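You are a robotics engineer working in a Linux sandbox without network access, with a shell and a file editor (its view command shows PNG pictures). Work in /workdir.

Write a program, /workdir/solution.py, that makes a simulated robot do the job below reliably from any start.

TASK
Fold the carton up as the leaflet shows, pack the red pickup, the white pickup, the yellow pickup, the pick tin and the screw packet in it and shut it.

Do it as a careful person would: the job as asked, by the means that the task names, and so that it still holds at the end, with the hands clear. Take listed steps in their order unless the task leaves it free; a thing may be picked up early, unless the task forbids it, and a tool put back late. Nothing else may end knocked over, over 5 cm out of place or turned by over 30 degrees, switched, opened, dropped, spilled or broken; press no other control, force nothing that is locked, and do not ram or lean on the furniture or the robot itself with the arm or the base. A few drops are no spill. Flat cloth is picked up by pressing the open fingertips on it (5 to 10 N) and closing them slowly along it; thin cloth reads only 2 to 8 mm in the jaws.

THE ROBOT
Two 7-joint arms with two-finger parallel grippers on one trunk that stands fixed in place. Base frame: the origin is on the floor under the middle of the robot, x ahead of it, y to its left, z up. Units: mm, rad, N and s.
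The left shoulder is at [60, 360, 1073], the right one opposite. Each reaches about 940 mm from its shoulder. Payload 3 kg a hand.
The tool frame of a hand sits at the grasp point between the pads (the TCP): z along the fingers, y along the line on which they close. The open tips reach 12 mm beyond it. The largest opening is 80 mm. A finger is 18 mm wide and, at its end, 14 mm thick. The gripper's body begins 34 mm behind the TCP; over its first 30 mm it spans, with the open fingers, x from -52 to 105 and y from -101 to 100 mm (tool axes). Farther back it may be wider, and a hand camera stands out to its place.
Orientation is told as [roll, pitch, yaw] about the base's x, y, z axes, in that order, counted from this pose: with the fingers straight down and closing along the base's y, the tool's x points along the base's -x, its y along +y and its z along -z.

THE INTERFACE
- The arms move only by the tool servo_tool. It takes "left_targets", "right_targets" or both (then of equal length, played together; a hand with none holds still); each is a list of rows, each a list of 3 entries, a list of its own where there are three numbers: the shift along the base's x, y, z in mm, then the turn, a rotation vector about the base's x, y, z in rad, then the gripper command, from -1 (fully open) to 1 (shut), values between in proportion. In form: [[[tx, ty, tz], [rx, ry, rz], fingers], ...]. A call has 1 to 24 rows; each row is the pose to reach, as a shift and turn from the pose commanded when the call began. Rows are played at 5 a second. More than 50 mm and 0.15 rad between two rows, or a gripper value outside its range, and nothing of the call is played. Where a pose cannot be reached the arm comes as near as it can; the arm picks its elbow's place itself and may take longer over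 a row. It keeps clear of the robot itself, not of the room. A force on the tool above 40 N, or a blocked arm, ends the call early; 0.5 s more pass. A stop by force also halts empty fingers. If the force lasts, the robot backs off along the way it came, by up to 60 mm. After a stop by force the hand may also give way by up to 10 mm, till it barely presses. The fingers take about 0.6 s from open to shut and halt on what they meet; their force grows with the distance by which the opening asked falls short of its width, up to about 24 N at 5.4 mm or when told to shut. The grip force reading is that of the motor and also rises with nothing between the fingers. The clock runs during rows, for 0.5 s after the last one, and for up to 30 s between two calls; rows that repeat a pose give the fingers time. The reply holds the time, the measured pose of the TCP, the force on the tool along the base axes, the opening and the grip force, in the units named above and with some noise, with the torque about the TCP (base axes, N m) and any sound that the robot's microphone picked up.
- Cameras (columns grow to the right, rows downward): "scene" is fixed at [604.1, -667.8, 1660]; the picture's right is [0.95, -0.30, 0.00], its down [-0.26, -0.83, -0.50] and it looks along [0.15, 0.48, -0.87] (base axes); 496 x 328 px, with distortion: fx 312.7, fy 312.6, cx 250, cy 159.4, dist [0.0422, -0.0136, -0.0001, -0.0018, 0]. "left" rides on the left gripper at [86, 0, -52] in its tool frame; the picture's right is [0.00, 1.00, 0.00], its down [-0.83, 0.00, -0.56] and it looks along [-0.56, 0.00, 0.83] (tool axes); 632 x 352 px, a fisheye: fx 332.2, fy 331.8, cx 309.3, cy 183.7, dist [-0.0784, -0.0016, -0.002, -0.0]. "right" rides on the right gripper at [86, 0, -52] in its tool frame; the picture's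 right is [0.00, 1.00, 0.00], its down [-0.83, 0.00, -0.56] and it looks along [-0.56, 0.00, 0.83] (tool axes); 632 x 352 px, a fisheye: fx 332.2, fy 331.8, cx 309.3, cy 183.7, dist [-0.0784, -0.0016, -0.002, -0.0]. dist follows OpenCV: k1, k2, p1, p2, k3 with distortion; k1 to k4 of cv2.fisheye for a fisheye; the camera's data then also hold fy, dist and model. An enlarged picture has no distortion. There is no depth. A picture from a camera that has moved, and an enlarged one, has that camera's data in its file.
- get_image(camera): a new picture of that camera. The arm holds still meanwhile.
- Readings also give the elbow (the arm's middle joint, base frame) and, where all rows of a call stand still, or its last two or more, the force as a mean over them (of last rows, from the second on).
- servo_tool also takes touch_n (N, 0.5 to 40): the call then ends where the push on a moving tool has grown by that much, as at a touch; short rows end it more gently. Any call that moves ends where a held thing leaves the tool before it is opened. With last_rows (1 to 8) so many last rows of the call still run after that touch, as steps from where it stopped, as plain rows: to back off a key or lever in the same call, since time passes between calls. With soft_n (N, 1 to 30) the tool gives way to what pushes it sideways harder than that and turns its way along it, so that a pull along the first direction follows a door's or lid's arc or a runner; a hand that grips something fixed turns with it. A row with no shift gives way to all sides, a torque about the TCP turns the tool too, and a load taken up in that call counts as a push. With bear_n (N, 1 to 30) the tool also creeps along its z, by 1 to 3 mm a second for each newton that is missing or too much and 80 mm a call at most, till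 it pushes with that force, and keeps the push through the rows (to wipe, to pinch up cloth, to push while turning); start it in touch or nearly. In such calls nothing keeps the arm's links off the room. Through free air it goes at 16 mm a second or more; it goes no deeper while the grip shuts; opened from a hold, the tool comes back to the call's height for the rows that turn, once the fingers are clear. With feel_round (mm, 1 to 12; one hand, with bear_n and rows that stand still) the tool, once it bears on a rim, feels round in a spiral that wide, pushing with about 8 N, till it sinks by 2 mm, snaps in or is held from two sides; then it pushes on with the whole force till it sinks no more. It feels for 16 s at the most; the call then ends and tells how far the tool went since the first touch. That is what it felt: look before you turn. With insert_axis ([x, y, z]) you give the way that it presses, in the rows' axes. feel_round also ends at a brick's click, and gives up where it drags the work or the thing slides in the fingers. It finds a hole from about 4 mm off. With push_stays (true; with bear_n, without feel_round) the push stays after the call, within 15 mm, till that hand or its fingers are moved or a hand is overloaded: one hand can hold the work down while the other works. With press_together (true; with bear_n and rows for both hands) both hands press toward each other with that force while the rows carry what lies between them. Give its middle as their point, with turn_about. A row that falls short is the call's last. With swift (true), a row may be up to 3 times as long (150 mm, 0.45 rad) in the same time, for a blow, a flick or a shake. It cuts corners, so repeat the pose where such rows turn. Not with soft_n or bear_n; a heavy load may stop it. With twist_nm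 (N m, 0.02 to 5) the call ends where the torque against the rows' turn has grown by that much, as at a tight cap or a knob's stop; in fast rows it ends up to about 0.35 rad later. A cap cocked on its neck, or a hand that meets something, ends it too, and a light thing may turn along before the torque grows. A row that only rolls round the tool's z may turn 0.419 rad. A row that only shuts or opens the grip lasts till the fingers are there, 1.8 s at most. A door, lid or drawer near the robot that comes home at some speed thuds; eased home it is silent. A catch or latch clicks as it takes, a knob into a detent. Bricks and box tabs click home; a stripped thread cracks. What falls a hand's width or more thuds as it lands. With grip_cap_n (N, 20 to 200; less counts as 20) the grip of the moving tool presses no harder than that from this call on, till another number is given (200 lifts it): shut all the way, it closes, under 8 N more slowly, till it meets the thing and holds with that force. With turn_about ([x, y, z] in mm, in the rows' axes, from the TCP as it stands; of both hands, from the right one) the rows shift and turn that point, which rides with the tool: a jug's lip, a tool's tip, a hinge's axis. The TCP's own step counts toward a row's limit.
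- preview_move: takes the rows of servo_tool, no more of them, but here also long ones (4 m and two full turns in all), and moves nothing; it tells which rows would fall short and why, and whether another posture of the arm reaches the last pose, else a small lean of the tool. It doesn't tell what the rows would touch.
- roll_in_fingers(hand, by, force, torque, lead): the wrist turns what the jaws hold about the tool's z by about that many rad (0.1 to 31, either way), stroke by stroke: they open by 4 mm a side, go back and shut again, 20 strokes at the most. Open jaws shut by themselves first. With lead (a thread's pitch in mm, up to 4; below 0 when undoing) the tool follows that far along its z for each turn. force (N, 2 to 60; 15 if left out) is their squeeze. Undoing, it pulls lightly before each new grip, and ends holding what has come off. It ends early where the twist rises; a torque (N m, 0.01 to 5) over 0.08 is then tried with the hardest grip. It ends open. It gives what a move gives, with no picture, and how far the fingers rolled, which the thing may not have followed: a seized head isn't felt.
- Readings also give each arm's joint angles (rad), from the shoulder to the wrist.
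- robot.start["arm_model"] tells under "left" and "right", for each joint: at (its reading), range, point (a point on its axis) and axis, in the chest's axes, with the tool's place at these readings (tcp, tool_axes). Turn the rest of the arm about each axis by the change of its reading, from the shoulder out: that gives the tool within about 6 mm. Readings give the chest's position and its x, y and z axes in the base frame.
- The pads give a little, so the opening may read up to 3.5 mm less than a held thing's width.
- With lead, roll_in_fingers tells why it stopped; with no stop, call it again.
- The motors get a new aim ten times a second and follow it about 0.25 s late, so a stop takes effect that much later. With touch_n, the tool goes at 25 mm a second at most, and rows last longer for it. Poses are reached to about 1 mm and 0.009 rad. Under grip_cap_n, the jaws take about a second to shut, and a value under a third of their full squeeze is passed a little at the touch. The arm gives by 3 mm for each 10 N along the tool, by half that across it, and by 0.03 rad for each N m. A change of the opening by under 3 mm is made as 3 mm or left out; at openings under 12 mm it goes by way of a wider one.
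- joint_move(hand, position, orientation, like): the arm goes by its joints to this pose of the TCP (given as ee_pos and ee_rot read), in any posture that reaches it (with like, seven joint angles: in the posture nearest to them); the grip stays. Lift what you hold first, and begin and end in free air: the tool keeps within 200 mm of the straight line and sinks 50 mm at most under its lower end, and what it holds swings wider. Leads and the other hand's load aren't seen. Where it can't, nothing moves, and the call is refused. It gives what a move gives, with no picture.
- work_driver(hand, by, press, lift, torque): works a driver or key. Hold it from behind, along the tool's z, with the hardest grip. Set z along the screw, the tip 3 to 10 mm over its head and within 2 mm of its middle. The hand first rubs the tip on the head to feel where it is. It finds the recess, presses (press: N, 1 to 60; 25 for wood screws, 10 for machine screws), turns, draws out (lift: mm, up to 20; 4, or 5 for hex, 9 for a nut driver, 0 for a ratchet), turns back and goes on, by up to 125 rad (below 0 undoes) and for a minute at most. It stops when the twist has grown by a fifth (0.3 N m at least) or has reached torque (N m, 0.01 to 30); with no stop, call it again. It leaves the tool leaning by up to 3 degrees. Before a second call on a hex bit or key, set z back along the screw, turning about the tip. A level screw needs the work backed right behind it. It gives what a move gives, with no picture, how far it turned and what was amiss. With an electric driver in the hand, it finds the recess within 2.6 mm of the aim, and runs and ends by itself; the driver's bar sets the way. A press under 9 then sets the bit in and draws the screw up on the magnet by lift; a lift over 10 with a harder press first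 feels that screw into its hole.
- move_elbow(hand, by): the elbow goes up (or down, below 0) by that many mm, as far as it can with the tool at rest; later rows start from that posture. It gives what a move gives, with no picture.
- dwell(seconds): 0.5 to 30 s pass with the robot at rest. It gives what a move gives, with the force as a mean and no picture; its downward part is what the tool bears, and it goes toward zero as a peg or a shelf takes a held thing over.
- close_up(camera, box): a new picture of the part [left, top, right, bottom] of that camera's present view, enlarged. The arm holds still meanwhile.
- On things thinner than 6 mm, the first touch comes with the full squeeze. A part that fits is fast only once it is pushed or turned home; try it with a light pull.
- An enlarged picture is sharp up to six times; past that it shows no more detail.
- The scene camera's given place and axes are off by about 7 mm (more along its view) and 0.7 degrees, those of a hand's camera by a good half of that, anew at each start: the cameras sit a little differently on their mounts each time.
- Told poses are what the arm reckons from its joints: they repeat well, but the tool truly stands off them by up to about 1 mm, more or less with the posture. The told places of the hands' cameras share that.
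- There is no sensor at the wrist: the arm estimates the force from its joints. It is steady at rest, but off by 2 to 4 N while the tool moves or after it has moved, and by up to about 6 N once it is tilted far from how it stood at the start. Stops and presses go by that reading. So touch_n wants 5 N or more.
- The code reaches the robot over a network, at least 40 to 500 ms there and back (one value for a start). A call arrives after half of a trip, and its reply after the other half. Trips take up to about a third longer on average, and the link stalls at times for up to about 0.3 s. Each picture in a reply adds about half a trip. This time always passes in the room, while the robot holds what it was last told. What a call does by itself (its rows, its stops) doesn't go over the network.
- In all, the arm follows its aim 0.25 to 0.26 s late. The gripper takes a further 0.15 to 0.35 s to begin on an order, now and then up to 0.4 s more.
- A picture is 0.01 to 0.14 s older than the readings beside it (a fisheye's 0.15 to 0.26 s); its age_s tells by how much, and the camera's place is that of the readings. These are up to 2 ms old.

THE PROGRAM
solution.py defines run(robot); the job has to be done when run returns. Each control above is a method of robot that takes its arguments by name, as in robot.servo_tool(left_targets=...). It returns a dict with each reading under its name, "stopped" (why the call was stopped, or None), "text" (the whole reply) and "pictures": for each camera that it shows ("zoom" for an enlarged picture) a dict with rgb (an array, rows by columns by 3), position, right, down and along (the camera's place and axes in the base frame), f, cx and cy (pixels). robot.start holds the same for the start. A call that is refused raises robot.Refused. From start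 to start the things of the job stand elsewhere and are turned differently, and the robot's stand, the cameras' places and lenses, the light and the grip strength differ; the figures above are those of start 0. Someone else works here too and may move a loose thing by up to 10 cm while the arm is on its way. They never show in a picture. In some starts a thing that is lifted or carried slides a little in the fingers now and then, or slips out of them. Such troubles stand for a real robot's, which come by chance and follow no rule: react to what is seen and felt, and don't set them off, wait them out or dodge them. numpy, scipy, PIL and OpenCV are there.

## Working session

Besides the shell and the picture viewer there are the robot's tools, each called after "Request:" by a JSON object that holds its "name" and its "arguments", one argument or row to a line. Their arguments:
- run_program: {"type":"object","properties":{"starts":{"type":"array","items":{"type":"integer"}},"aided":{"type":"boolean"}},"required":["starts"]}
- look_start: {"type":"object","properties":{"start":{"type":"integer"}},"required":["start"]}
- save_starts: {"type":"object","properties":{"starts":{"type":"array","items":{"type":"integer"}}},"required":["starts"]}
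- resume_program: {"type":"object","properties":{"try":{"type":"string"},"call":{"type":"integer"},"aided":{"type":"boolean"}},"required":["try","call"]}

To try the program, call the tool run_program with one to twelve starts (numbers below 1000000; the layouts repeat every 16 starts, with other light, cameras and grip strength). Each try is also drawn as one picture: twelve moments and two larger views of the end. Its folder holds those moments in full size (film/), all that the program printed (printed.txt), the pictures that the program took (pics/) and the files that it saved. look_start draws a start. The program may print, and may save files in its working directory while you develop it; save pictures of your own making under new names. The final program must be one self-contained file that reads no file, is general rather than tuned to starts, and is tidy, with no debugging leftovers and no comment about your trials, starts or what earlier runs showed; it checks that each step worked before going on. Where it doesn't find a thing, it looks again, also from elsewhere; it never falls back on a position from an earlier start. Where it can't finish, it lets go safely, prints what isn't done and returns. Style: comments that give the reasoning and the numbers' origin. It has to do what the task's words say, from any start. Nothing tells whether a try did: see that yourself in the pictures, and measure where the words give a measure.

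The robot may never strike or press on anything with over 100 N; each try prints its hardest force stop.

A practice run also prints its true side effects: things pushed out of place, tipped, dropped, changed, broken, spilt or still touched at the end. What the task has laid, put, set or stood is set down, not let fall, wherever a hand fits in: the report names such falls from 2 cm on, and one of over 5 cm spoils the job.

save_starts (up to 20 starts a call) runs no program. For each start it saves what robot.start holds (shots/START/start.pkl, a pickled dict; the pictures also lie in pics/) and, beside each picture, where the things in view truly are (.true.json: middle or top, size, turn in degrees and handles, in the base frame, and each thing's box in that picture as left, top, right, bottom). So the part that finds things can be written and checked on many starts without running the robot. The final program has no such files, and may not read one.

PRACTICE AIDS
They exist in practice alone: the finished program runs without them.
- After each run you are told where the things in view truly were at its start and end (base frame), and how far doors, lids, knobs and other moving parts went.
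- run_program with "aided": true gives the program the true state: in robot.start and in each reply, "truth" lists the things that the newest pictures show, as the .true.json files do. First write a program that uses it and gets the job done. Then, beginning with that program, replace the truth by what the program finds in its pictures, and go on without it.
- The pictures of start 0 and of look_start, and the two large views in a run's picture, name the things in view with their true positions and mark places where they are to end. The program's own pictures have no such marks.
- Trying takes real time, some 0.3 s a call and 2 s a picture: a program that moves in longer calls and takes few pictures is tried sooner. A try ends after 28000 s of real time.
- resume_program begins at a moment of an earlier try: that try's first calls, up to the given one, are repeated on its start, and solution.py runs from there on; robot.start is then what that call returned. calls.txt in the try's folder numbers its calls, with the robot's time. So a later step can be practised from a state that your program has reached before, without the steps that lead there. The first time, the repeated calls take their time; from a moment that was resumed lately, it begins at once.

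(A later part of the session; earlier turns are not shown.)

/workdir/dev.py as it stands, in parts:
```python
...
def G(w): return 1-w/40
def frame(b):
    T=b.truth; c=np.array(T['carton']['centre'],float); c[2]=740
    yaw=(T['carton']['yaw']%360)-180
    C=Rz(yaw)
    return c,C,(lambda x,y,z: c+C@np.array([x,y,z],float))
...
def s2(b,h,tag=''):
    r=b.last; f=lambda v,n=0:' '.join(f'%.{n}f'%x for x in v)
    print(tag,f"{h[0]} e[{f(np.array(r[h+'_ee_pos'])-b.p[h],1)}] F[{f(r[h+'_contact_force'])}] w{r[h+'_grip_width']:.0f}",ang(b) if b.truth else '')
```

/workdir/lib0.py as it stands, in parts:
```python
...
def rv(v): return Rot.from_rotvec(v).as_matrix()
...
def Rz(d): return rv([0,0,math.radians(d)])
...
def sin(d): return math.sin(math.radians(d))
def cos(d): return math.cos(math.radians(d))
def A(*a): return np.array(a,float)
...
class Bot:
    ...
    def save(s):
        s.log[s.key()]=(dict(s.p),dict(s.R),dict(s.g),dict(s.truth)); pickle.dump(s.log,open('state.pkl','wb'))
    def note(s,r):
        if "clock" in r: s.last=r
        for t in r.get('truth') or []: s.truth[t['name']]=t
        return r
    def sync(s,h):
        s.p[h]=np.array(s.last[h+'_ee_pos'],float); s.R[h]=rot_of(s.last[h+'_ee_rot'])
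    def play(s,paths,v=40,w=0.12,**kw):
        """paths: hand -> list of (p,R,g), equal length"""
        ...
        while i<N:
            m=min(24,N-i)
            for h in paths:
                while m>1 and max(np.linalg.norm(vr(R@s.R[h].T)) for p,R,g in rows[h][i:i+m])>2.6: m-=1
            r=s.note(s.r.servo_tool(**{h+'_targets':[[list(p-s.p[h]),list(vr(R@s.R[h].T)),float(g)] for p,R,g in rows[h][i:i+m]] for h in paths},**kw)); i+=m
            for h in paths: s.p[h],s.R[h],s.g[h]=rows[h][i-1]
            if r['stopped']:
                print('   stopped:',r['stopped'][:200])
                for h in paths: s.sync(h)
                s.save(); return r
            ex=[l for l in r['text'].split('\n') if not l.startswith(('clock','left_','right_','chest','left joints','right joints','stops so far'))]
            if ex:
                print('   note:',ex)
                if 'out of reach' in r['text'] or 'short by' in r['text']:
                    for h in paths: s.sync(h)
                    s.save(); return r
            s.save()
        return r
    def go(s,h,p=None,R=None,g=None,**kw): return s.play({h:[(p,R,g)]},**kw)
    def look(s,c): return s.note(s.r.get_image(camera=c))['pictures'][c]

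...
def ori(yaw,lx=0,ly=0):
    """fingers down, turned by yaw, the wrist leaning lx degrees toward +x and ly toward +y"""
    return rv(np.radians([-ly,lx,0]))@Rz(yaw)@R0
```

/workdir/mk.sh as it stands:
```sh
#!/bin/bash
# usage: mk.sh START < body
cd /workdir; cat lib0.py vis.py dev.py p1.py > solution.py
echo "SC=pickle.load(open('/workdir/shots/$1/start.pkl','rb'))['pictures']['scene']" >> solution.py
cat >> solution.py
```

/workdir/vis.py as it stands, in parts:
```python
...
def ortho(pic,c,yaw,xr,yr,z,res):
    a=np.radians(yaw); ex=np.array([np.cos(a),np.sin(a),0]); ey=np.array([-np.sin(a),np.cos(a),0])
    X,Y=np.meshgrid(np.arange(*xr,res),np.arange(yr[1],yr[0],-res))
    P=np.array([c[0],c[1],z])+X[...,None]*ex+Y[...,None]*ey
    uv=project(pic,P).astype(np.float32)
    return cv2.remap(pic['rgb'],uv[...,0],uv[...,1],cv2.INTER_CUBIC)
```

```bash
cd /workdir; cat vis.py; cat mont.py; cat pr.sh; cat coll.py; cat kin.py; cat m5.py; ls runs; cat runs/025*/calls.txt | cut -c1-120 | tail -70
```

```text
import numpy as np, cv2
def project(pic,P):
    P=np.asarray(P,float); d=P-pic['position']
    x=d@pic['right']; y=d@pic['down']; z=d@pic['along']
    fy=pic.get('fy',pic['f']); k=pic.get('dist'); m=pic.get('model')
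    if m=='fisheye':
        r=np.hypot(x,y); th=np.arctan2(r,z); t2=th*th
        s=th*(1+t2*(k[0]+t2*(k[1]+t2*(k[2]+t2*k[3]))))/np.maximum(r,1e-9)
        u,v=x*s,y*s
    else:
        u,v=x/z,y/z
        if k is not None:
            r2=u*u+v*v; s=1+r2*(k[0]+r2*(k[1]+r2*k[4]))
            u,v=u*s+2*k[2]*u*v+k[3]*(r2+2*u*u), v*s+k[2]*(r2+2*v*v)+2*k[3]*u*v
    return np.stack([u*pic['f']+pic['cx'],v*fy+pic['cy']],-1)
def ortho(pic,c,yaw,xr,yr,z,res):
    a=np.radians(yaw); ex=np.array([np.cos(a),np.sin(a),0]); ey=np.array([-np.sin(a),np.cos(a),0])
    X,Y=np.meshgrid(np.arange(*xr,res),np.arange(yr[1],yr[0],-res))
    P=np.array([c[0],c[1],z])+X[...,None]*ex+Y[...,None]*ey
    uv=project(pic,P).astype(np.float32)
    return cv2.remap(pic['rgb'],uv[...,0],uv[...,1],cv2.INTER_CUBIC)
import sys,glob,numpy as np,cv2
from PIL import Image
def mont(files,cols=3,out='v/a.png',scale=1):
    ims=[np.array(Image.open(f).convert('RGB')) for f in files]
    H=max(i.shape[0] for i in ims); W=max(i.shape[1] for i in ims)
    o=[]
    for f,i in zip(files,ims):
        z=np.zeros((H,W,3),np.uint8); z[:i.shape[0],:i.shape[1]]=i; cv2.putText(z,f.split('/')[-1][:-4],(4,14),0,.5,(255,0,0),1); o.append(z)
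    cols=min(cols,len(o))
    while len(o)%cols: o.append(o[0]*0)
    m=np.vstack([np.hstack(o[i:i+cols]) for i in range(0,len(o),cols)])
    if scale!=1: m=cv2.resize(m,None,fx=scale,fy=scale,interpolation=cv2.INTER_AREA)
    Image.fromarray(m).save(out)
if __name__=='__main__':
    run=sys.argv[1] if len(sys.argv)>1 and sys.argv[1]!='-' else sorted(glob.glob('runs/*'))[-1]
    if not run.startswith('runs'): run=glob.glob(f'runs/{int(run):03d}_*')[0]
    pat=sys.argv[2] if len(sys.argv)>2 else '*'
    fs=[f for f in sorted(glob.glob(f'{run}/pics/{pat}.png')) if '/000_' not in f]
    if len(sys.argv)>3: fs=eval('fs['+sys.argv[3]+']')
    print(run,len(fs)); mont(fs,cols=int(sys.argv[4]) if len(sys.argv)>4 else (2 if len(fs)<5 else 3),scale=float(sys.argv[5]) if len(sys.argv)>5 else (1 if len(fs)<5 else .8))
#!/bin/bash
cut -c1-${2:-170} $(ls -d /workdir/runs/* | tail -1)/printed.txt | head -${1:-100}
from kin import *
def grid(xs,ys,zs,r): return [(x,y,z,r) for x in xs for y in ys for z in zs]
def hand_spheres(w):
    S=grid((-7,7),np.linspace(-88,88,12),(-46,-64,-82,-100),12)
    for s in(-1,1): S+=[(0,s*(w/2+7),4,10),(0,s*(w/2+14),-12,10),(0,s*(w/2+17),-27,11)]
    S+=[(93,0,-63,19),(70,0,-75,9),(50,0,-83,9)]+grid((-41,),(-7,7),(-53,-71),13)+[(0,0,-125,44),(0,68,-130,26),(0,-75,-118,12),(0,0,-160,46),(0,0,-210,50),(0,0,-245,50)]
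    return np.array(S,float)
def spheres(K,q,w):
    x,R,P,Ax=K.fk(q); S=hand_spheres(w); out=[np.c_[x+S[:,:3]@R.T,S[:,3]]]
    wr,el,sh=P[4],P[3],P[0]; a5=Ax[4]*np.sign(Ax[4]@(wr-el)); a6=Ax[5]
    ex=[np.r_[wr,56],np.r_[wr+a6*60,50]]
    for t in np.linspace(0,1,8): ex.append(np.r_[wr-a5*(40+260*t)+a6*(70*max(0,1-t*1.4)),42+20*min(1,t*1.4)])
    for t in np.linspace(0,1,6): ex.append(np.r_[el+(sh-el)*t,75])
    return np.vstack(out+[np.array(ex)])
def clear(ql,wl,qr,wr):
    a=spheres(KL,ql,wl); b=spheres(KR,qr,wr)
    D=np.linalg.norm(a[:,None,:3]-b[None,:,:3],axis=2)-a[:,None,3]-b[None,:,3]
    i,j=np.unravel_index(D.argmin(),D.shape); nh=len(hand_spheres(0))
    nm=lambda i:'body' if i<96 else 'finger' if i<102 else 'cam' if i<105 else 'box' if i<109 else 'wrist' if i<nh+2 else 'arm'
    return round(D.min()),nm(i),nm(j)
def ikp(K,p,R):
    """start from a posture aimed at the target, elbow up"""
    sh=K.pt[0]; az=math.atan2(p[1]-sh[1],p[0]-sh[0]); best=None
    for q7 in (0,-2.5,1.5):
        q=np.array([az*K.ax[0][2],.7,0,1.5,0,.9,q7]); q,e=K.ik(p,R,q)
        if best is None or e<best[1]-.5: best=(q,e)
    return best
def check(pl,Rl,wl,pr,Rr,wr,tag=''):
    ql,el=ikp(KL,pl,Rl); qr,er=ikp(KR,pr,Rr)
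    print(tag,'errL %.0f errR %.0f'%(el,er),'q4 %.2f %.2f q7 %.2f %.2f'%(ql[3],qr[3],ql[6],qr[6]),clear(ql,wl,qr,wr))
import pickle, numpy as np, math
from lib0 import *
class Kin:
    def __init__(s,m,chest=(0,0,1073)):
        s.q0=np.array(m['at']); s.rng=np.array(m['range']); s.pt=np.array(m['point'])+chest; a=np.array(m['axis']); s.ax=a/np.linalg.norm(a,axis=1)[:,None]
        s.tcp=np.array(m['tcp'])+chest; s.Rt=np.array(m['tool_axes']).T
        s.K=[np.array([[0,-a[2],a[1]],[a[2],0,-a[0]],[-a[1],a[0],0]]) for a in s.ax]
    def fk(s,q):
        R=np.eye(3); t=np.zeros(3); P=[];A=[]
        for i in range(7):
            P.append(R@s.pt[i]+t); A.append(R@s.ax[i]); d=q[i]-s.q0[i]
            Q=np.eye(3)+math.sin(d)*s.K[i]+(1-math.cos(d))*s.K[i]@s.K[i]
            t=t+R@(s.pt[i]-Q@s.pt[i]); R=R@Q
        return R@s.tcp+t,R@s.Rt,np.array(P),np.array(A)
    def ik(s,p,R,q=None,n=80):
        q=s.q0.copy() if q is None else np.array(q,float)
        for _ in range(n):
            x,Q,P,A=s.fk(q); E=R@Q.T
            e=np.r_[p-x,300*Rot.from_matrix(E).as_rotvec()]
            if np.linalg.norm(e)<.3: break
            J=np.vstack([np.cross(A,x-P).T,300*A.T])
            dq=J.T@np.linalg.solve(J@J.T+100*np.eye(6),e); dq*=min(1,.3/np.abs(dq).max())
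            q=np.clip(q+dq,s.rng[:,0]+.02,s.rng[:,1]-.02)
        return q,np.linalg.norm(e)
d=pickle.load(open('/workdir/shots/0/start.pkl','rb'))
KL=Kin(d['arm_model']['left']); KR=Kin(d['arm_model']['right'])
if __name__=='__main__':
    for tilt in (0,15,30,45,60):
        out=[]
        for az in (-45,):
          dv=np.array([math.cos(math.radians(az)),math.sin(math.radians(az)),0])
          R=Rz(az)@Ry(-tilt)@R0
          best=0;q=None
          for r in range(700,1000,10):
            q,e=KL.ik(np.array([60,360,755.])+r*dv,R,q)
            if e<1: best=r; qq=q
          print(tilt,best,qq.round(2))
from coll import *
for c in ((655,-280),(625,-150)):
    W=lambda x,y,z:A(*c,740)+A(x,y,z); print(c)
    def ck(tag,l,Rl,wl,r,Rr,wr): check(W(*l)-12.6*Rl[:,2],Rl,wl,W(*r)-12.6*Rr[:,2],Rr,wr,tag)
    for y in (90,-90):
        ck(f'far1 {y}',(-35,70,3),ori(y,0,20),0,(125,62,35),ori(180,0,-15),0)
        ck(f'near1 {y}',(35,70,3),ori(y,0,20),0,(-125,62,35),ori(0,0,-15),0)
        ck(f'near1b {y}',(35,70,3),ori(y,0,20),0,(-145,62,0),ori(0,0,-15),0)
    ck('near1c',(30,50,3),ori(-45,-15,15),0,(-125,40,35),ori(0,0,-15),0)
    ck('near1d',(30,50,3),ori(-45,-15,15),0,(-145,40,0),ori(0,-15,-15),0)
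    for x in (130,50,-50,-130):
        ck(f's2 {x}',(0,160,3),ori(-90,0,10),80,(x,55,25),ori(90,0,-15),0)
    for x,y in ((100,130),(68,119),(45,95),(-45,95),(-68,119),(-100,130)):
        ck(f'ear {x}',(-40*np.sign(x),176,3),ori(-90,0,10),0,(x,y,25),ori(90,0,-15),0)
    for y,z in((215,0),(115,95),(83,52),(83,10)):
        ck(f'roll {y}',(-45,y,z),ori(0,0,10),35,(0,-55,3),ori(180,0,-15),0)
002_start5
003_start14
004_start5
005_start5
006_start14
007_start14
008_start8
009_start8
010_start8
011_start8
012_start8
013_start8
014_start8
015_start8
016_start8
017_start8
018_start8
019_start8
020_start8
021_start8
022_start8
023_start8
024_start8
025_start8
25 51.2 s servo_tool
26 55.5 s servo_tool
27 57.0 s servo_tool
28 58.0 s servo_tool
29 60.8 s servo_tool
30 61.8 s servo_tool
31 62.2 s get_image
32 63.5 s servo_tool
33 64.9 s servo_tool
34 70.5 s servo_tool
35 72.1 s servo_tool
36 76.0 s dwell
37 79.0 s servo_tool
38 80.2 s servo_tool
39 83.3 s servo_tool
40 83.6 s get_image
41 85.0 s servo_tool
42 87.2 s servo_tool
43 92.8 s servo_tool
44 94.4 s servo_tool
45 98.2 s dwell
46 101.3 s servo_tool
47 102.5 s servo_tool
48 104.1 s servo_tool
49 105.2 s servo_tool
50 106.9 s servo_tool
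51 107.9 s servo_tool
52 110.6 s servo_tool
53 110.9 s get_image
54 113.0 s servo_tool
55 115.3 s servo_tool
56 116.4 s servo_tool
57 117.4 s servo_tool
58 123.0 s servo_tool
59 124.1 s servo_tool
60 127.9 s dwell
61 130.7 s servo_tool
62 131.9 s servo_tool
63 134.2 s servo_tool
64 135.6 s servo_tool
65 138.2 s servo_tool
66 140.9 s servo_tool
67 144.5 s servo_tool
68 148.3 s dwell
69 151.1 s servo_tool
70 152.4 s servo_tool
71 153.8 s servo_tool
72 154.8 s servo_tool
73 156.7 s servo_tool
74 157.7 s servo_tool
75 160.3 s servo_tool
76 160.6 s get_image
77 164.0 s servo_tool
78 166.6 s servo_tool
79 170.2 s servo_tool
80 172.8 s servo_tool
81 176.5 s servo_tool
82 180.3 s dwell
83 183.1 s servo_tool
84 184.3 s servo_tool
85 186.8 s servo_tool
86 188.3 s servo_tool
87 191.0 s servo_tool
88 193.6 s servo_tool
89 197.2 s servo_tool
90 201.0 s dwell
91 203.9 s servo_tool
92 205.2 s servo_tool
93 206.9 s servo_tool
94 207.2 s get_image
```

View /workdir/start0/pics/000_scene.png

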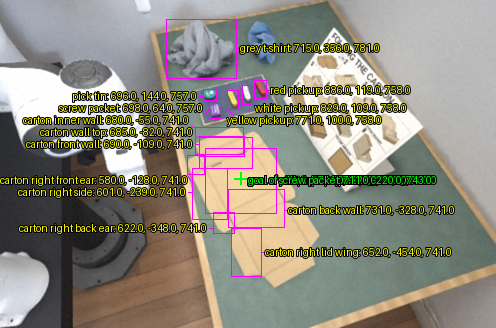

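```bash
cd /workdir; ls v pics runs/025*; ls runs/025*/pics; cat runs/025*/printed.txt | cut -c1-200; tail -20 solution.py; cat m3.py
```

```text
pics:

runs/025_start8:
calls.txt
film
film.png
pics
printed.txt
solution.py
state.pkl

v:
a.png
all0.png
all1.png
b.png
000_left.json
000_left.png
000_right.json
000_right.png
000_scene.json
000_scene.png
002_right.json
002_right.png
012_right.json
012_right.png
041_right.json
041_right.png
053_right.json
053_right.png
070_right.json
070_right.png
099_right.json
099_right.png
121_right.json
121_right.png
hold l e[1.8 -1.5 11.2] F[-1 0 17] w0  | 630 -168 741 y178 t0
down r e[-1.0 0.3 0.7] F[1 -2 1] w0  | 630 -168 741 y178 t0
push r e[5.3 -2.1 3.0] F[14 -2 0] w0 LS=2 | 627 -169 741 y178 t0
21 r e[3.5 -2.0 0.9] F[13 -2 -1] w0 LS=22 | 627 -169 741 y178 t0
41 r e[2.4 -1.8 2.0] F[8 -2 1] w0 LS=42 | 627 -169 741 y178 t0
62 r e[2.6 -1.8 2.8] F[9 -3 4] w0 LS=60 | 627 -169 741 y178 t0
rest r e[0.6 0.4 -0.2] F[0 -2 -0] w0 LS=27 | 627 -169 741 y178 t0
hold l e[2.1 -1.0 12.7] F[-0 2 22] w80 LS=27 | 627 -169 742 y178 t0
146 r e[2.1 0.0 3.3] F[7 0 6] w0 LS=141 LFE=-9 LBE=-10 | 627 -169 741 y177 t0
rest r e[-0.8 -0.2 0.4] F[-1 -1 -0] w0 LS=81 | 627 -169 742 y177 t0
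146 r e[-0.2 -0.1 2.6] F[-4 0 8] w0 RS=141 RBE=-11 RFE=-11 LS=81 | 630 -169 741 y178 t0
rest r e[-0.6 0.3 -0.4] F[1 -1 0] w0 RS=80 LS=81 | 630 -169 742 y178 t0
calls
hold l e[1.4 -0.7 10.5] F[-3 4 15] w0 RS=80 LS=81 | 629 -169 742 y178 t0
   note: ['right hand out of reach, approached as far as the arm can: row 2 (row 2: the arm would meet the other arm; short by 21.0 mm and 0.0 rad)']
   note: ['right hand out of reach, approached as far as the arm can: row 3 (row 3: the arm would meet the other arm; short by 11.0 mm and 0.0 rad)']
   note: ['right hand out of reach, approached as far as the arm can: row 1 (row 1: the arm would meet the other arm; short by 5.0 mm and 0.0 rad)']
45 r e[0.0 0.0 0.0] F[0 -2 2] w0 RS=80 LS=81 | 629 -169 742 y178 t0
   note: ['right hand out of reach, approached as far as the arm can: row 1 (row 1: the arm would meet the other arm; short by 6.0 mm and 0.0 rad)']
90 r e[0.0 0.0 0.0] F[0 -2 2] w0 RS=80 LS=81 | 629 -169 742 y178 t0
150 r e[0.2 1.6 1.1] F[-2 3 2] w0 RS=92 RBE=-1 RFE=10 LS=80 | 703 -172 742 y-162 t0
dw r e[0.2 1.5 1.1] F[-2 2 2] w0 RS=92 RBE=-1 RFE=10 LS=80 | 703 -172 742 y-162 t0
   note: ['right hand out of reach, approached as far as the arm can: row 2 (row 2: the arm would meet the other arm; short by 24.0 mm and 0.0 rad)']
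rest r e[0.0 0.0 0.0] F[-0 0 1] w0 RS=81 RBE=-1 RFE=6 LS=80 | 704 -171 742 y-161 t0
45 r e[0.4 -1.2 1.3] F[-1 -4 2] w0 RS=95 RBE=35 RFE=6 LS=80 | 704 -171 742 y-161 t0
90 r e[-0.5 -0.0 0.5] F[0 -2 1] w0 RS=91 RBE=89 RFE=6 LS=80 | 704 -171 742 y-161 t0
150 r e[0.3 0.2 0.1] F[1 -1 1] w0 RS=77 RBE=146 RFE=6 LS=80 | 704 -171 742 y-161 t0
dw r e[0.3 0.1 0.1] F[1 -0 1] w0 RS=77 RBE=146 RFE=6 LS=80 | 704 -171 742 y-161 t0
rest r e[-0.3 -0.2 -0.1] F[0 -1 -1] w0 RS=76 RBE=84 RFE=6 LS=80 | 704 -171 742 y-161 t0
hold l e[1.4 -0.9 10.4] F[-1 1 18] w0 RS=76 RBE=84 RFE=6 LS=80 | 704 -171 742 y-161 t0
   note: ['the right forearm leant on something, up to 11 N']
45 r e[0.1 1.3 1.4] F[3 4 3] w0 RS=76 RBE=84 RFE=6 FW=-6 WT=2 LS=109 IW=2 LFE=20 | 700 -174 744 y-163 t1
90 r e[1.5 1.2 2.5] F[6 4 4] w0 RS=76 RBE=84 RFE=6 FW=-8 WT=4 LS=109 IW=2 LFE=27 | 657 -195 744 y-177 t2
150 r e[-0.3 -0.5 0.2] F[-1 0 1] w0 RS=76 RBE=84 RFE=6 LS=89 LFE=15 | 628 -201 742 y174 t0
dw r e[-0.0 -0.5 0.3] F[-0 1 1] w0 RS=76 RBE=84 RFE=6 LS=88 LFE=15 | 628 -201 742 y174 t0
rest r e[-0.7 -0.9 -0.3] F[0 0 -0] w0 RS=76 RBE=84 RFE=6 LS=81 LFE=12 | 628 -201 742 y174 t0
45 r e[0.1 -1.2 1.1] F[3 -3 0] w0 RS=76 RBE=84 BW=-1 RFE=6 LS=95 LFE=12 LBE=35 | 627 -201 742 y174 t0
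90 r e[0.1 -0.3 0.7] F[1 -0 0] w0 RS=76 RBE=84 RFE=6 LS=90 LFE=12 LBE=88 | 627 -201 742 y174 t0
150 r e[-0.6 0.1 0.1] F[0 -2 1] w0 RS=76 RBE=84 RFE=6 LS=77 LFE=12 LBE=148 | 627 -201 742 y174 t0
dw r e[-0.5 0.0 0.2] F[0 -1 1] w0 RS=76 RBE=84 RFE=6 LS=77 LFE=12 LBE=147 | 627 -201 742 y174 t0
rest r e[0.5 -0.2 0.1] F[1 -1 -1] w0 RS=76 RBE=84 RFE=6 LS=76 LFE=12 LBE=85 | 627 -201 742 y174 t0
    def at(t,pre=0):
        n=d(t+90); k=np.exp(P@n/1.5); o=(P*k[:,None]).sum(0)/k.sum(); o=o+n*((P@n).max()-o@n)
        p=W(sg*90,fy*83,0)+d(t)*40+n*(pre-1.5)-o; p[2]=740+40; return p
    b.go(h,at(0,-10)+UP*50,R,1); b.go(h,at(0,-10),v=20)
    for a,f in((0,45),(45,90),(90,F)):
        b.play({h:[(at(t),) for t in np.linspace(a,f,7)]},v=6); s2(b,h,f'{f}')
    b.note(b.r.dwell(seconds=3)); s2(b,h,'dw')
    b.play({h:[(at(t),) for t in np.linspace(F,70,7)]},v=10); b.go(h,b.p[h]+UP*50); s2(b,h,'rest')
def ears(b,F=150):
    for sg in(-1,1):
        c,C,W=frame(b)
        free(b,L,15); hold(b,L,W(-40*sg,178,3),C@ori(-90,0,8),0,18)
        b.look(Rt)
        for fy in(1,-1): ear(b,sg,fy,F)
SC=pickle.load(open('/workdir/shots/8/start.pkl','rb'))['pictures']['scene']
def run(robot):
    b=Bot(robot)
    view(b); shove(b,630); view(b)
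    b.go(Rt,A(780,-200,900),ori(90,0,-10))
    sides(b); print('calls'); ears(b); b.go(Rt,frame(b)[0]+A(0,-20,170),ori(90,0,-10)); b.look(Rt)
import pickle,json,numpy as np,cv2
from vis import *
from PIL import Image
o=[]
for s in range(16):
    d=pickle.load(open(f'shots/{s}/start.pkl','rb')); p=d['pictures']['scene']
    im=ortho(p,(0,0),90,(-800,400),(-1150,-400),740,3.6).copy()
    T={t['name']:t for t in json.load(open(f'shots/{s}/pics/000_scene.true.json'))['things']}
    f=lambda x,y:(int((y+800)/3.6),int((x-400)/3.6))
    for r,c in((800,(255,0,0)),(870,(255,255,0))): cv2.circle(im,f(60,360),int(r/3.6),c,1)
    cv2.circle(im,f(60,-360),int(800/3.6),(0,255,255),1)
    for x in (500,600,900,1000): cv2.line(im,f(x,-800),f(x,-760),(255,255,255),1)
    im=im[::-1,::-1].copy()
    cv2.putText(im,str(s),(4,14),0,.5,(255,255,255),1); o.append(im)
Image.fromarray(np.vstack([np.hstack(o[i:i+4]) for i in range(0,16,4)])).save('v/a.png')
```

```bash
cd /workdir; ls runs/002*/pics runs/003*/pics runs/004*/pics | grep png | tr '\n' ' '; python3 -c "
import json
d=json.load(open('shots/8/pics/000_scene.true.json'))
for k,v in d.items():
    if k!='things': print(k,v)
for t in d['things']: print(t)
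"
```

```text
000_left.png 000_right.png 000_scene.png 001_zoom.png 002_zoom.png 003_zoom.png 004_zoom.png 005_zoom.png 006_zoom.png 007_zoom.png 008_zoom.png 000_left.png 000_right.png 000_scene.png 003_right.png 006_right.png 008_right.png 010_right.png 000_left.png 000_right.png 000_scene.png time_s 0.0
{'name': 'carton', 'centre': [721.0, -164.0, 741.0], 'size': [173.0, 173.0, 3.0], 'yaw': 173.0, 'tilt': 0, 'foot_top_z': [740.0, 743.0], 'box': [243, 135, 329, 198]}
{'name': 'red pickup', 'centre': [840.0, 157.0, 758.0], 'size': [80.0, 20.0, 17.0], 'yaw': -94.0, 'tilt': 0, 'foot_top_z': [749.0, 766.0], 'box': [244, 81, 260, 97]}
{'name': 'carton inside', 'top': [720.0, -166.0, 743.0], 'size': [146.0, 136.0], 'yaw': 173.0}
{'name': 'white pickup', 'centre': [781.0, 157.0, 758.0], 'size': [80.0, 20.0, 17.0], 'yaw': -103.0, 'tilt': 0, 'foot_top_z': [749.0, 766.0], 'box': [232, 87, 245, 104]}
{'name': 'yellow pickup', 'centre': [723.0, 157.0, 758.0], 'size': [80.0, 20.0, 17.0], 'yaw': -96.0, 'tilt': 0, 'foot_top_z': [749.0, 766.0], 'box': [216, 94, 231, 110]}
{'name': 'pick tin', 'centre': [656.0, 213.0, 757.0], 'size': [47.0, 47.0, 16.0], 'yaw': -88.0, 'tilt': 0, 'foot_top_z': [749.0, 765.0], 'box': [189, 94, 204, 106]}
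{'name': 'screw packet', 'centre': [645.0, 133.0, 757.0], 'size': [52.0, 36.0, 16.0], 'yaw': -104.0, 'tilt': 0, 'foot_top_z': [749.0, 765.0], 'box': [198, 106, 214, 123]}
{'name': 'carton right side', 'centre': [610.0, -150.0, 741.0], 'moves': 'turns', 'axis': [0.13, 0.99, 0.0], 'pivot': [635.0, -153.0, 741.0], 'now': 0.0, 'shut_open': [90.0, 0.0], 'box': [229, 155, 274, 204]}
{'name': 'grey t-shirt', 'centre': [715.0, 456.0, 781.0], 'corners': [[701.0, 343.0, 769.0], [855.0, 454.0, 742.0], [720.0, 575.0, 747.0], [575.0, 498.0, 752.0]], 'top_z': 881.0, 'own_corners': [[579.0, 500.0, 742.0], [715.0, 474.0, 741.0], [629.0, 379.0, 743.0], [645.0, 534.0, 741.0]], 'lies_open': 0.13, 'neck': [854.0, 447.0, 749.0], 'box': [138, 24, 211, 83]}
{'name': 'carton right back ear', 'centre': [596.0, -259.0, 741.0], 'handles': [[598.0, -281.0, 741.0]], 'moves': 'turns', 'axis': [-0.99, 0.13, 0.0], 'pivot': [599.0, -232.0, 741.0], 'now': 0.0, 'shut_open': [90.0, 0.0], 'box': [258, 197, 285, 218]}
{'name': 'carton back wall', 'centre': [706.0, -274.0, 741.0], 'moves': 'turns', 'axis': [-0.99, 0.13, 0.0], 'pivot': [709.0, -250.0, 741.0], 'now': -0.0, 'shut_open': [90.0, 0.0], 'box': [275, 173, 340, 212]}
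{'name': 'carton right front ear', 'centre': [625.0, -38.0, 741.0], 'handles': [[632.0, -16.0, 741.0]], 'moves': 'turns', 'axis': [0.99, -0.13, 0.0], 'pivot': [621.0, -67.0, 741.0], 'now': -0.0, 'shut_open': [90.0, 0.0], 'box': [223, 143, 243, 161]}
{'name': 'carton front wall', 'centre': [735.0, -54.0, 741.0], 'moves': 'turns', 'axis': [0.99, -0.13, 0.0], 'pivot': [732.0, -78.0, 741.0], 'now': -0.0, 'shut_open': [90.0, 0.0], 'box': [235, 125, 294, 154]}
{'name': 'carton wall top', 'centre': [739.0, -26.0, 741.0], 'moves': 'turns', 'axis': [0.99, -0.13, 0.0], 'pivot': [738.0, -30.0, 741.0], 'now': -0.0, 'shut_open': [90.0, 0.0], 'box': [236, 125, 284, 144]}
{'name': 'carton left side', 'centre': [831.0, -178.0, 741.0], 'moves': 'turns', 'axis': [-0.13, -0.99, 0.0], 'pivot': [806.0, -175.0, 741.0], 'now': 0.0, 'shut_open': [90.0, 0.0], 'box': [295, 130, 342, 172]}
{'name': 'carton inner wall', 'centre': [742.0, 1.0, 741.0], 'handles': [[744.0, 17.0, 741.0]], 'moves': 'turns', 'axis': [0.99, -0.13, 0.0], 'pivot': [739.0, -23.0, 741.0], 'now': -0.0, 'shut_open': [90.0, 0.0], 'box': [229, 116, 283, 142]}
```

```bash
cd /workdir; python3 mont.py 2 '*zoom*' ':' 3 0.8
```

```text
runs/002_start5 8
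```

View /workdir/v/a.png

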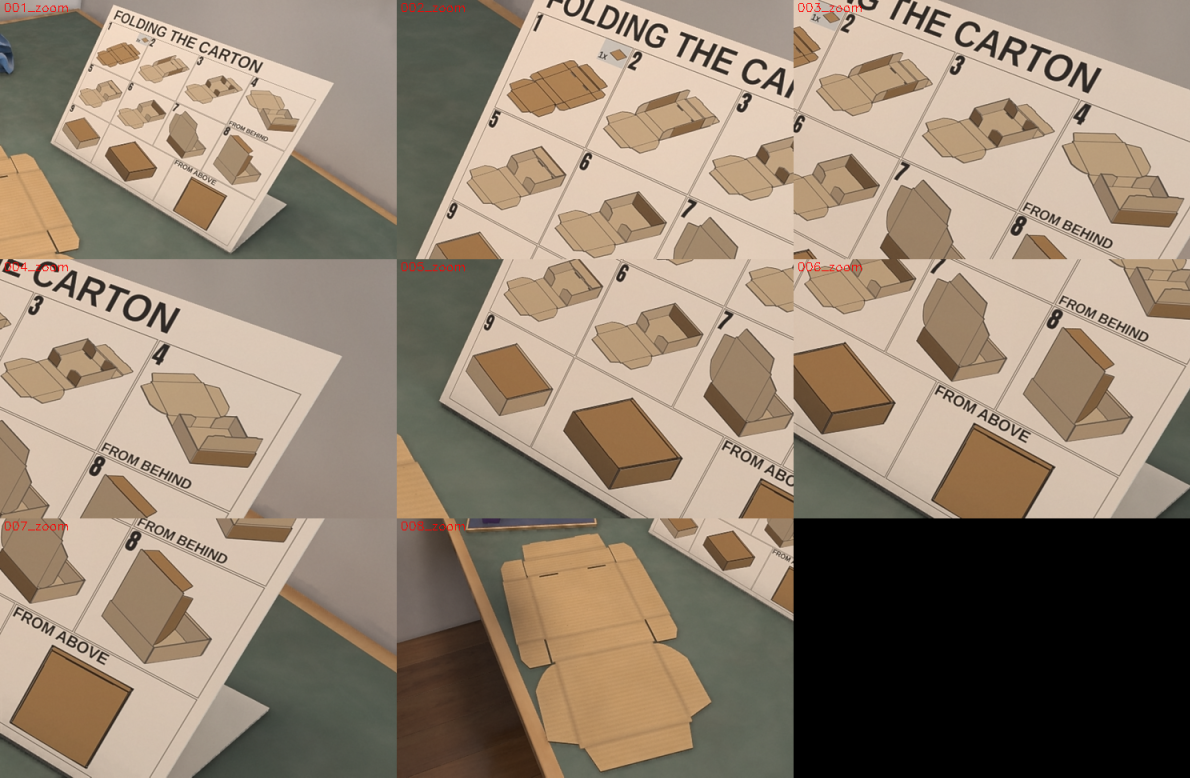

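```bash
cd /workdir; python3 m3.py
```

```text
(no output)
```

View /workdir/v/a.png

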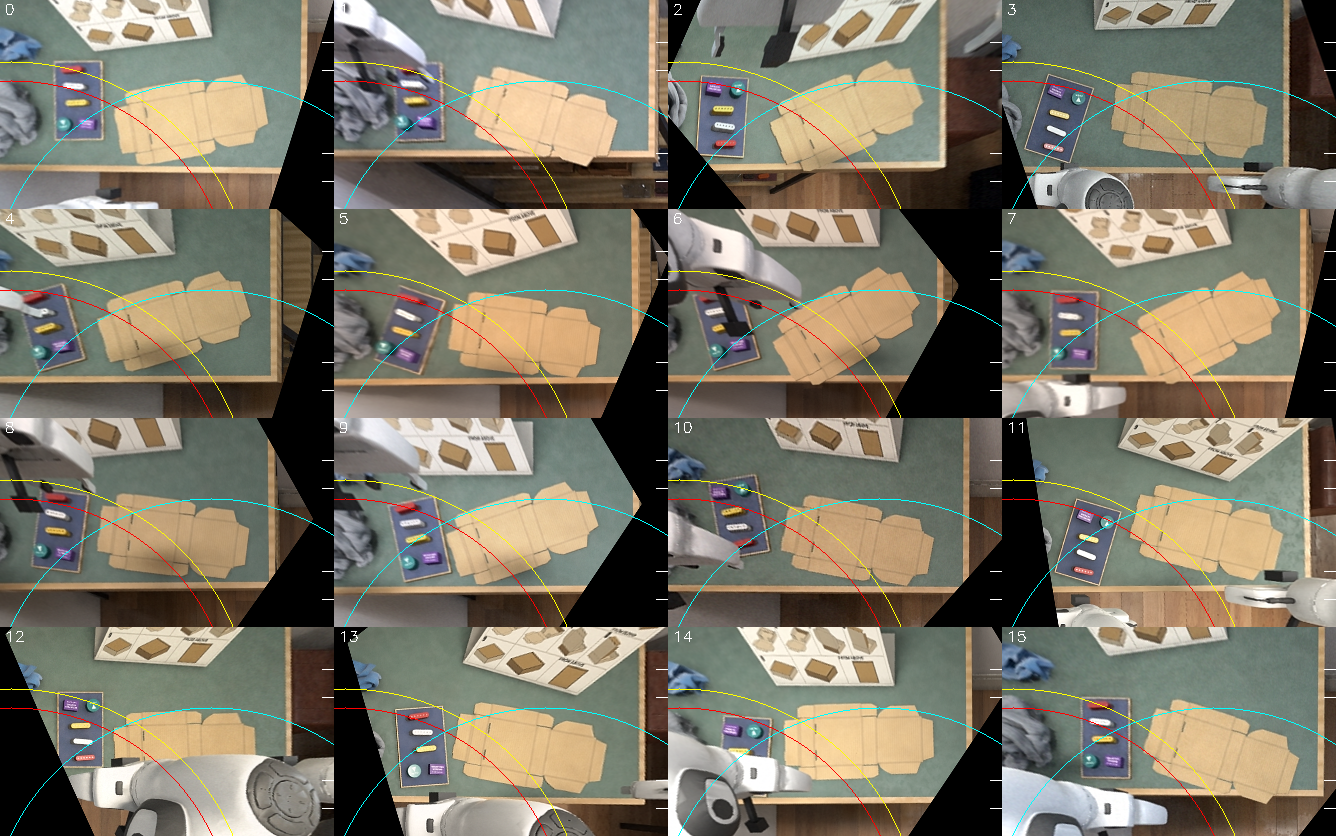

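```bash
cd /workdir; cat runs/025*/pics/002_right.json | head -50 | tr -d '\n '; echo; cat > model.py <<'E'
# Carton frame: origin under the middle of the base, +y to the front wall, z up.
def _panels():
    def sym(*p): return list(p)+[(-x,y) for x,y in p[::-1]]
    P={'base':(None,None,None,sym((86.5,-86.5),(86.5,86.5))),
       'front':('base',(0,86.5),(0,1),sym((86.5,86.5),(86.5,136))),
       'top':('front',(0,136),(0,1),sym((83,136),(83,142))),
       'inner':('top',(0,142),(0,1),sym((83,142),(83,189),(66,189),(66,192),(30,192),(30,189))),
       'back':('base',(0,-86.5),(0,-1),sym((86.5,-136),(86.5,-86.5))),
       'lid':('back',(0,-136),(0,-1),sym((82,-298),(82,-136))),
       'flap':('lid',(0,-298),(0,-1),sym((66,-340),(76,-298)))}
    for s in (1,-1):
        m=lambda *p:[(s*x,y) for x,y in p][::s]
        P['side',s]=('base',(s*86.5,0),(s,0),m((86.5,-83),(135.5,-83),(135.5,83),(86.5,83)))
        P['ear',s,1]=(('side',s),(0,83),(0,1),m((89,83),(134.5,83),(134.5,130),(122,142),(89,142)))
        P['ear',s,-1]=(('side',s),(0,-83),(0,-1),m((89,-140),(122,-140),(134.5,-128),(134.5,-83),(89,-83)))
        P['wing',s]=('lid',(s*82,0),(s,0),m((82,-292),(123,-277),(123,-188),(108,-157),(82,-143)))
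    return P
PANELS=_panels()
def fold(angles):
    """Per panel (R, t) that takes its flat points to the folded carton's frame."""
    T={}
    for n,(parent,at,out,_) in PANELS.items():
        if parent is None: T[n]=(np.eye(3),np.zeros(3)); continue
        R,t=T[parent]; h=A(*at,1.5); Q=rv(A(out[1],-out[0],0)*math.radians(angles.get(n,0)))
        T[n]=(R@Q,t+R@(h-Q@h))
    return T
E
cat > m6.py <<'E'
from lib0 import *; from vis import *; exec(open('model.py').read())
from PIL import Image
def load(f):
    j=json.load(open(f+'.json')); j=j.get('camera',j); p={k:(np.array(v) if isinstance(v,list) else v) for k,v in j.items()}
    p['rgb']=np.array(Image.open(f+'.png').convert('RGB')); return p
if __name__=='__main__':
    import glob
    o=[]
    for f in sorted(glob.glob('runs/003*/pics/0[01]*_right.json')): print(f,load(f[:-5])['position'])
    p=load('runs/025_start8/pics/002_right')
    im=ortho(p,(721,-164),-7,(-150,150),(-360,210),743,.5)
    Image.fromarray(np.rot90(im)).save('v/a.png')
E
python3 m6.py
```

```text
{"position":[675.4,-163.1,1026.5],"right":[-0.0025,1.0,-0.0018],"down":[0.9128,0.003,0.4084],"along":[0.4084,-0.0006,-0.9128],"f":332.2,"cx":309.3,"cy":183.7,"fy":331.8,"dist":[-0.0784,-0.0016,-0.002,-0.0],"model":"fisheye","age_s":0.168}
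runs/003_start14/pics/000_right.json [ 451.3 -231.1 1064.9]
runs/003_start14/pics/003_right.json [ 703.6 -221.4 1077.1]
runs/003_start14/pics/006_right.json [ 701.4 -163.6 1019. ]
runs/003_start14/pics/008_right.json [ 700.8 -344.5 1018.8]
runs/003_start14/pics/010_right.json [ 701.3 -524.2 1019.6]
```

View /workdir/v/a.png

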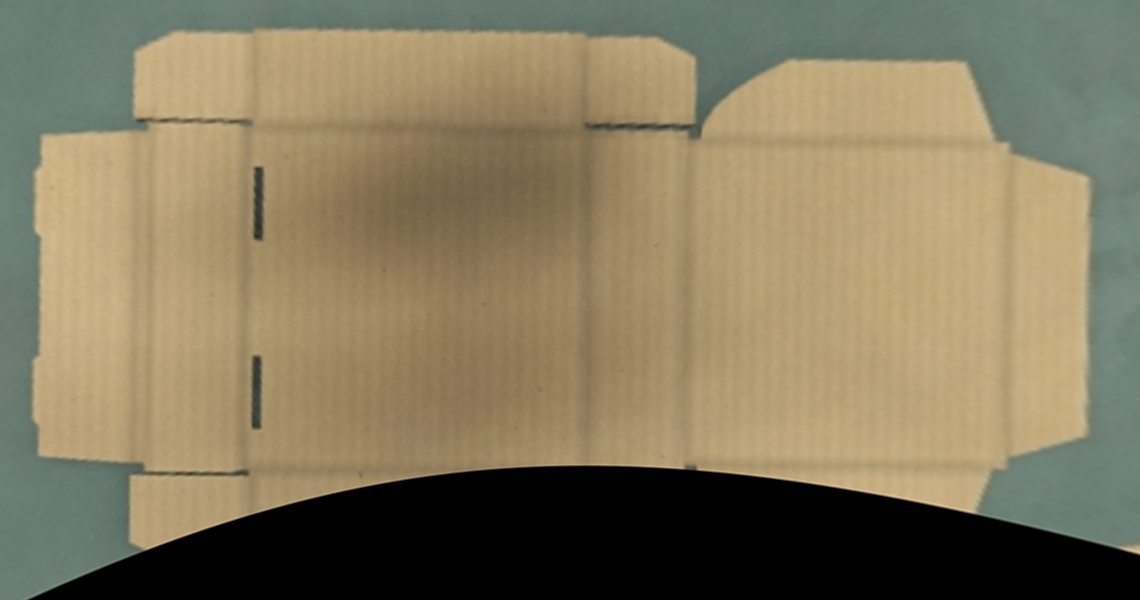

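```bash
cd /workdir; python3 - <<'E'
import re
s=open('model.py').read()
s=s.replace("sym((83,142),(83,189),","sym((83,142),(80.5,189),")
s=s.replace("m((89,83),(134.5,83),(134.5,130),(122,142),(89,142))","m((89,83),(133.5,83),(133.5,122),(124,141),(89,141))")
s=s.replace("m((89,-140),(122,-140),(134.5,-128),(134.5,-83),(89,-83))","m((89,-141),(124,-141),(133.5,-122),(133.5,-83),(89,-83))")
s=s.replace("m((82,-292),(123,-277),(123,-188),(108,-157),(82,-143))","m((82,-292),(122,-277),(122,-188),(101,-155),(92,-146),(82,-143))")
open('model.py','w').write(s)
E
cat > m7.py <<'E'
import pickle,json,glob
from lib0 import *; from vis import *
for s in range(16):
    d=pickle.load(open(f'shots/{s}/start.pkl','rb')); p=d['pictures']['scene']
    T={}
    for f in glob.glob(f'shots/{s}/pics/*.true.json'):
        for t in json.load(open(f))['things']: T[t['name']]=t
    c=T['carton']; yaw=c['yaw']%360-180; b=T.get('packing board')
    if b:
        Q=Rz(b['yaw']); K=np.array([A(*b['centre'])+Q@A(x*b['size'][0]/2,y*b['size'][1]/2,0) for x in(-1,1) for y in(-1,1)]); K=K[np.argsort(K[:,1])[:2]]; K=K[np.argsort(K[:,0])]
    print(s,c['centre'][:2],yaw,K[:,:2].round().tolist() if b else None,[(n.split()[0],*map(int,t['centre'][:2])) for n,t in T.items() if 'pick' in n or 'screw p' in n], [n for n in T if not n.startswith(('carton','red','white','yellow','pick','screw','packing'))])
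E
python3 m7.py
```

```text
0 [710.0, -218.0] 11.0 None [('red', 886, 119), ('white', 829, 109), ('yellow', 771, 100), ('pick', 696, 144), ('screw', 698, 64)] ['grey t-shirt']
1 [738.0, -274.0] -16.0 [[632.0, 2.0], [912.0, 12.0]] [('red', 874, 105), ('white', 816, 95), ('yellow', 759, 86), ('pick', 683, 130), ('screw', 686, 50)] ['grey t-shirt']
2 [692.0, -173.0] 22.0 [[569.0, 129.0], [849.0, 109.0]] [('red', 610, 202), ('white', 668, 206), ('yellow', 726, 210), ('pick', 797, 158), ('screw', 803, 238)] ['grey t-shirt']
3 [742.0, -175.0] -7.0 [[563.0, 169.0], [831.0, 87.0]] [('red', 619, 231), ('white', 677, 221), ('yellow', 734, 211), ('pick', 791, 145), ('screw', 815, 222)] ['grey t-shirt']
4 [731.0, -166.0] 16.0 None [('red', 822, 235), ('white', 768, 212), ('yellow', 714, 188), ('pick', 630, 213), ('screw', 652, 136)] []
5 [711.0, -220.0] -8.0 [[564.0, 75.0], [829.0, -16.0]] [('red', 826, 85), ('white', 769, 97), ('yellow', 711, 108), ('pick', 656, 176), ('screw', 630, 100)] ['grey t-shirt']
6 [697.0, -191.0] 30.0 None [('red', 822, 212), ('white', 769, 189), ('yellow', 715, 165), ('pick', 631, 190), ('screw', 653, 113)] []
7 [696.0, -274.0] 26.0 None [('red', 820, 141), ('white', 762, 134), ('yellow', 704, 127), ('pick', 631, 175), ('screw', 629, 95)] ['grey t-shirt']
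8 [721.0, -164.0] -7.0 None [('red', 840, 157), ('white', 781, 157), ('yellow', 723, 157), ('pick', 656, 213), ('screw', 645, 133)] ['grey t-shirt']
9 [722.0, -211.0] 18.0 [[601.0, -27.0], [875.0, 31.0]] [('red', 820, 116), ('white', 765, 96), ('yellow', 710, 77), ('pick', 628, 107), ('screw', 644, 28)] ['grey t-shirt']
10 [724.0, -227.0] -10.0 [[674.0, 8.0], [949.0, 61.0]] [('red', 694, 89), ('white', 749, 108), ('yellow', 805, 126), ('pick', 886, 95), ('screw', 871, 173)] ['grey t-shirt']
11 [758.0, -253.0] -15.0 [[554.0, 64.0], [822.0, -18.0]] [('red', 610, 125), ('white', 668, 116), ('yellow', 725, 106), ('pick', 782, 40), ('screw', 806, 117)] ['grey t-shirt']
12 [715.0, -216.0] 2.0 None [('red', 678, 94), ('white', 736, 102), ('yellow', 794, 109), ('pick', 868, 63), ('screw', 868, 143)] []
13 [736.0, -213.0] -10.0 [[596.0, 1.0], [875.0, 26.0]] [('red', 832, 117), ('white', 775, 104), ('yellow', 717, 91), ('pick', 640, 131), ('screw', 647, 51)] ['grey t-shirt']
14 [752.0, -220.0] 1.0 [[554.0, 33.0], [834.0, 13.0]] [('red', 594, 105), ('white', 653, 109), ('yellow', 711, 113), ('pick', 782, 62), ('screw', 787, 142)] ['grey t-shirt']
15 [699.0, -320.0] -17.0 [[584.0, -72.0], [864.0, -72.0]] [('red', 829, 22), ('white', 771, 15), ('yellow', 713, 7), ('pick', 640, 54), ('screw', 639, -26)] ['grey t-shirt']
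```

```bash
cd /workdir; cat > p1.py <<'E'
SH={L:A(60,360,0),Rt:A(60,-360,0)}
UP=A(0,0,1)
def unit(v): return v/np.linalg.norm(v)
def corner(R,toward,w=0):
    """offset from the TCP of the fingertip corner that leads in a direction"""
    P=np.array([R@A(x,y*(w/2+13.6),12.6) for x in(-9,9) for y in(-1,1)]); s=P@toward
    return P[s>s.max()-.3].mean(0)
def hold(b,h,q,R,w,F,rise=15):
    p=q-corner(R,-UP,w)
    b.go(h,A(*p[:2],max(p[2]+rise,b.p[h][2])),R,G(w)); b.go(h,p+UP*5,v=30)
    d=F*.6; o=unit((p-SH[h])*A(1,1,0))*.25
    b.go(h,p-(UP+o)*d,v=2); s2(b,h,'hold')
def free(b,h,dz=70):
    r=b.last; p=A(*r[h+'_ee_pos']); b.play({h:[(p,),(p+UP*4,)]},v=5); b.go(h,p+UP*dz)
def d2(u,phi): return u*cos(phi)+UP*sin(phi)
def arc(H,u,Lf,R,phi,s,pre):
    lean=math.degrees(math.asin(R[:,2]@u))
    q=H+UP*1.5+Lf*d2(u,phi)-s*d2(u,max(phi,90+lean))+1.5*d2(u,phi-90)
    q=q+(d2(u,phi+90) if phi>90 else -u)*pre
    return q-corner(R,-u-.5*UP)
def lift(b,h,H,u,Lf,R,f1,pre,s=0,f0=0):
    p=arc(H,u,Lf,R,f0,s,-6)
    b.go(h,p+UP*70,R,1); b.go(h,p+UP*6,v=30); b.go(h,p-UP*.7,v=1.5); s2(b,h,'down')
    b.go(h,arc(H,u,Lf,R,f0,s+.5,pre),v=2); s2(b,h,'push')
    b.play({h:[(arc(H,u,Lf,R,x,s+max(0,x-25)*.12,pre*min(1,1.3-x/90)),) for x in np.linspace(f0,f1,10)[1:]]},v=2.5); s2(b,h,f'{f1:.0f}')
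    b.go(h,b.p[h]+u*30+UP*5,v=6); b.go(h,b.p[h]+UP*50); s2(b,h,'rest')
def over(b,h,H,u,Lf,R,f0,f1):
    p=arc(H,u,Lf,R,f0,9,-8)
    b.go(h,p+UP*60,R,1); b.go(h,p,v=20)
    b.play({h:[(arc(H,u,Lf,R,x,9,2),) for x in np.linspace(f0,f1,14)]},v=5); b.note(b.r.dwell(seconds=3)); s2(b,h,f'{f1:.0f}')
    b.play({h:[(arc(H,u,Lf,R,x,9,0),) for x in np.linspace(f1,f1-75,6)]},v=10)
    b.go(h,b.p[h]+UP*50+u*5); s2(b,h,'rest')
def view(b):
    c,C,W=frame(b) if b.truth.get('carton') else (A(720,-200,740),0,0)
    b.go(Rt,A(c[0]+30,c[1],960),ori(0,10,0)); b.look(Rt); return frame(b)
def shove(b,P,n,goal,R):
    """two open fingers on the edge point P (carton frame), pushing along n till the carton stands at goal with yaw 0"""
    c,C,W=frame(b)
    def at(c,C,back=0):
        Q=C@R; o=corner(Q,C@n-.5*UP,80); o[2]=corner(Q,-UP,80)[2]
        return c+C@(P-n*back)+UP*.5-o,Q
    p,Q=at(c,C,12)
    b.go(Rt,p+UP*70,Q,-1); b.go(Rt,p+UP*6,v=30); b.go(Rt,p,v=2); b.go(Rt,at(c,C)[0],v=5)
    b.play({Rt:[at(A(*goal,740),np.eye(3))]},v=8,w=.03)
    b.go(Rt,b.p[Rt]-8*n+UP*70); s2(b,Rt,'shoved')
def sides(b,F=146):
    c,C,W=frame(b); X=C[:,0]
    hold(b,L,W(-35,70,3),C@ori(-90,-8,18),0,22)
    c,C,W=frame(b)
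    lift(b,Rt,W(86.5,62,0),X,49,C@ori(180,0,-15),62,9)
    free(b,L,30)
    b.go(Rt,W(125,20,110),C@ori(90,0,-15),1)
    hold(b,L,W(0,160,3),C@ori(-90,0,8),80,22)
    for sg,n in((1,'left'),(-1,'right')):
        b.go(Rt,W(sg*125,40,110),C@ori(90,0,-15),1); b.look(Rt)
        c,C,W=frame(b)
        over(b,Rt,W(sg*86.5,55,0),sg*C[:,0],49,C@ori(90,0,-15),b.truth[f'carton {n} side']['now'],F)
def ear(b,h,R,sg,fy,F,z):
    c,C,W=frame(b)
    d=lambda t:C@A(-sg*sin(t),fy*cos(t),0)
    lo=corner(R,-UP)[2]
    P=np.array([R@A(x,y,zz) for x in(-9,9) for y in(-13.6,13.6) for zz in(-5,12.6)])
    def at(t,pre=0):
        n=d(t+90); k=np.exp(P@n/1.5); o=(P*k[:,None]).sum(0)/k.sum(); o=o+n*((P@n).max()-o@n)
        p=W(sg*90,fy*83,0)+d(t)*40+n*(pre-1.5)-o; p[2]=740+z-lo; return p
    b.go(h,at(0,-14)+UP*(70-z),R,1); b.go(h,at(0,-14),v=20)
    b.play({h:[(at(t),) for t in np.linspace(0,F,20)]},v=6)
    b.note(b.r.dwell(seconds=3)); s2(b,h,'dw')
    b.play({h:[(at(t),) for t in np.linspace(F,62,7)]},v=10); b.go(h,b.p[h]+UP*(70-z)); s2(b,h,'rest')
def toward(h,q,yaw,least=0):
    """fingers down, the wrist leaning to the shoulder as far as the reach asks"""
    d=(SH[h]-q)*A(1,1,0); r=np.linalg.norm(d); lean=max(least,np.interp(r,[775,820,855,880],[0,15,30,45]))
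    return ori(yaw,*(d[:2]/r*lean))
E
sed -i "s/                    for h in paths: s.sync(h)\n                    s.save(); return r//" lib0.py
python3 - <<'E'
s=open('/workdir/lib0.py').read()
s=s.replace("""                    for h in paths: s.sync(h)
                    s.save(); return r
            s.save()""","""                    for h in paths: s.sync(h)
                    s.save(); raise SystemError('short')
            s.save()""")
s=s.replace("                print('   note:',ex)","                print('   note:',str(ex)[:220])")
open('/workdir/lib0.py','w').write(s)
E
sed -i 's/cat lib0.py vis.py dev.py p1.py/cat lib0.py vis.py model.py dev.py p1.py p2.py/' mk.sh; touch p2.py
./mk.sh 15 <<'E'
def run(robot):
    b=Bot(robot)
    c,C,W=view(b); shove(b,A(135,-70,0),A(-1,0,0),(627,c[1]-10),ori(0,-16)); 
    c,C,W=frame(b); shove(b,A(0,-340,0),A(0,1,0),(c[0],-294),ori(90))
    view(b)
    b.go(Rt,A(780,-330,900),ori(90,0,-10))
    sides(b)
    c,C,W=frame(b)
    for sg in(-1,1): ear(b,Rt,C@ori(90),sg,-1,142,22)
    free(b,L,90)
    hold(b,Rt,W(25,-50,3),C@ori(90,-10,-8),0,20); b.look(L)
    ear(b,L,toward(L,W(70,70,0),135),1,1,142,30)
    ear(b,L,ori(180,0,0)@np.eye(3) if 0 else C@ori(-90,0,10),-1,1,142,25)
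    b.go(L,W(0,150,150),ori(-90,0,10)); b.look(L)
E
```

```text
(no output)
```

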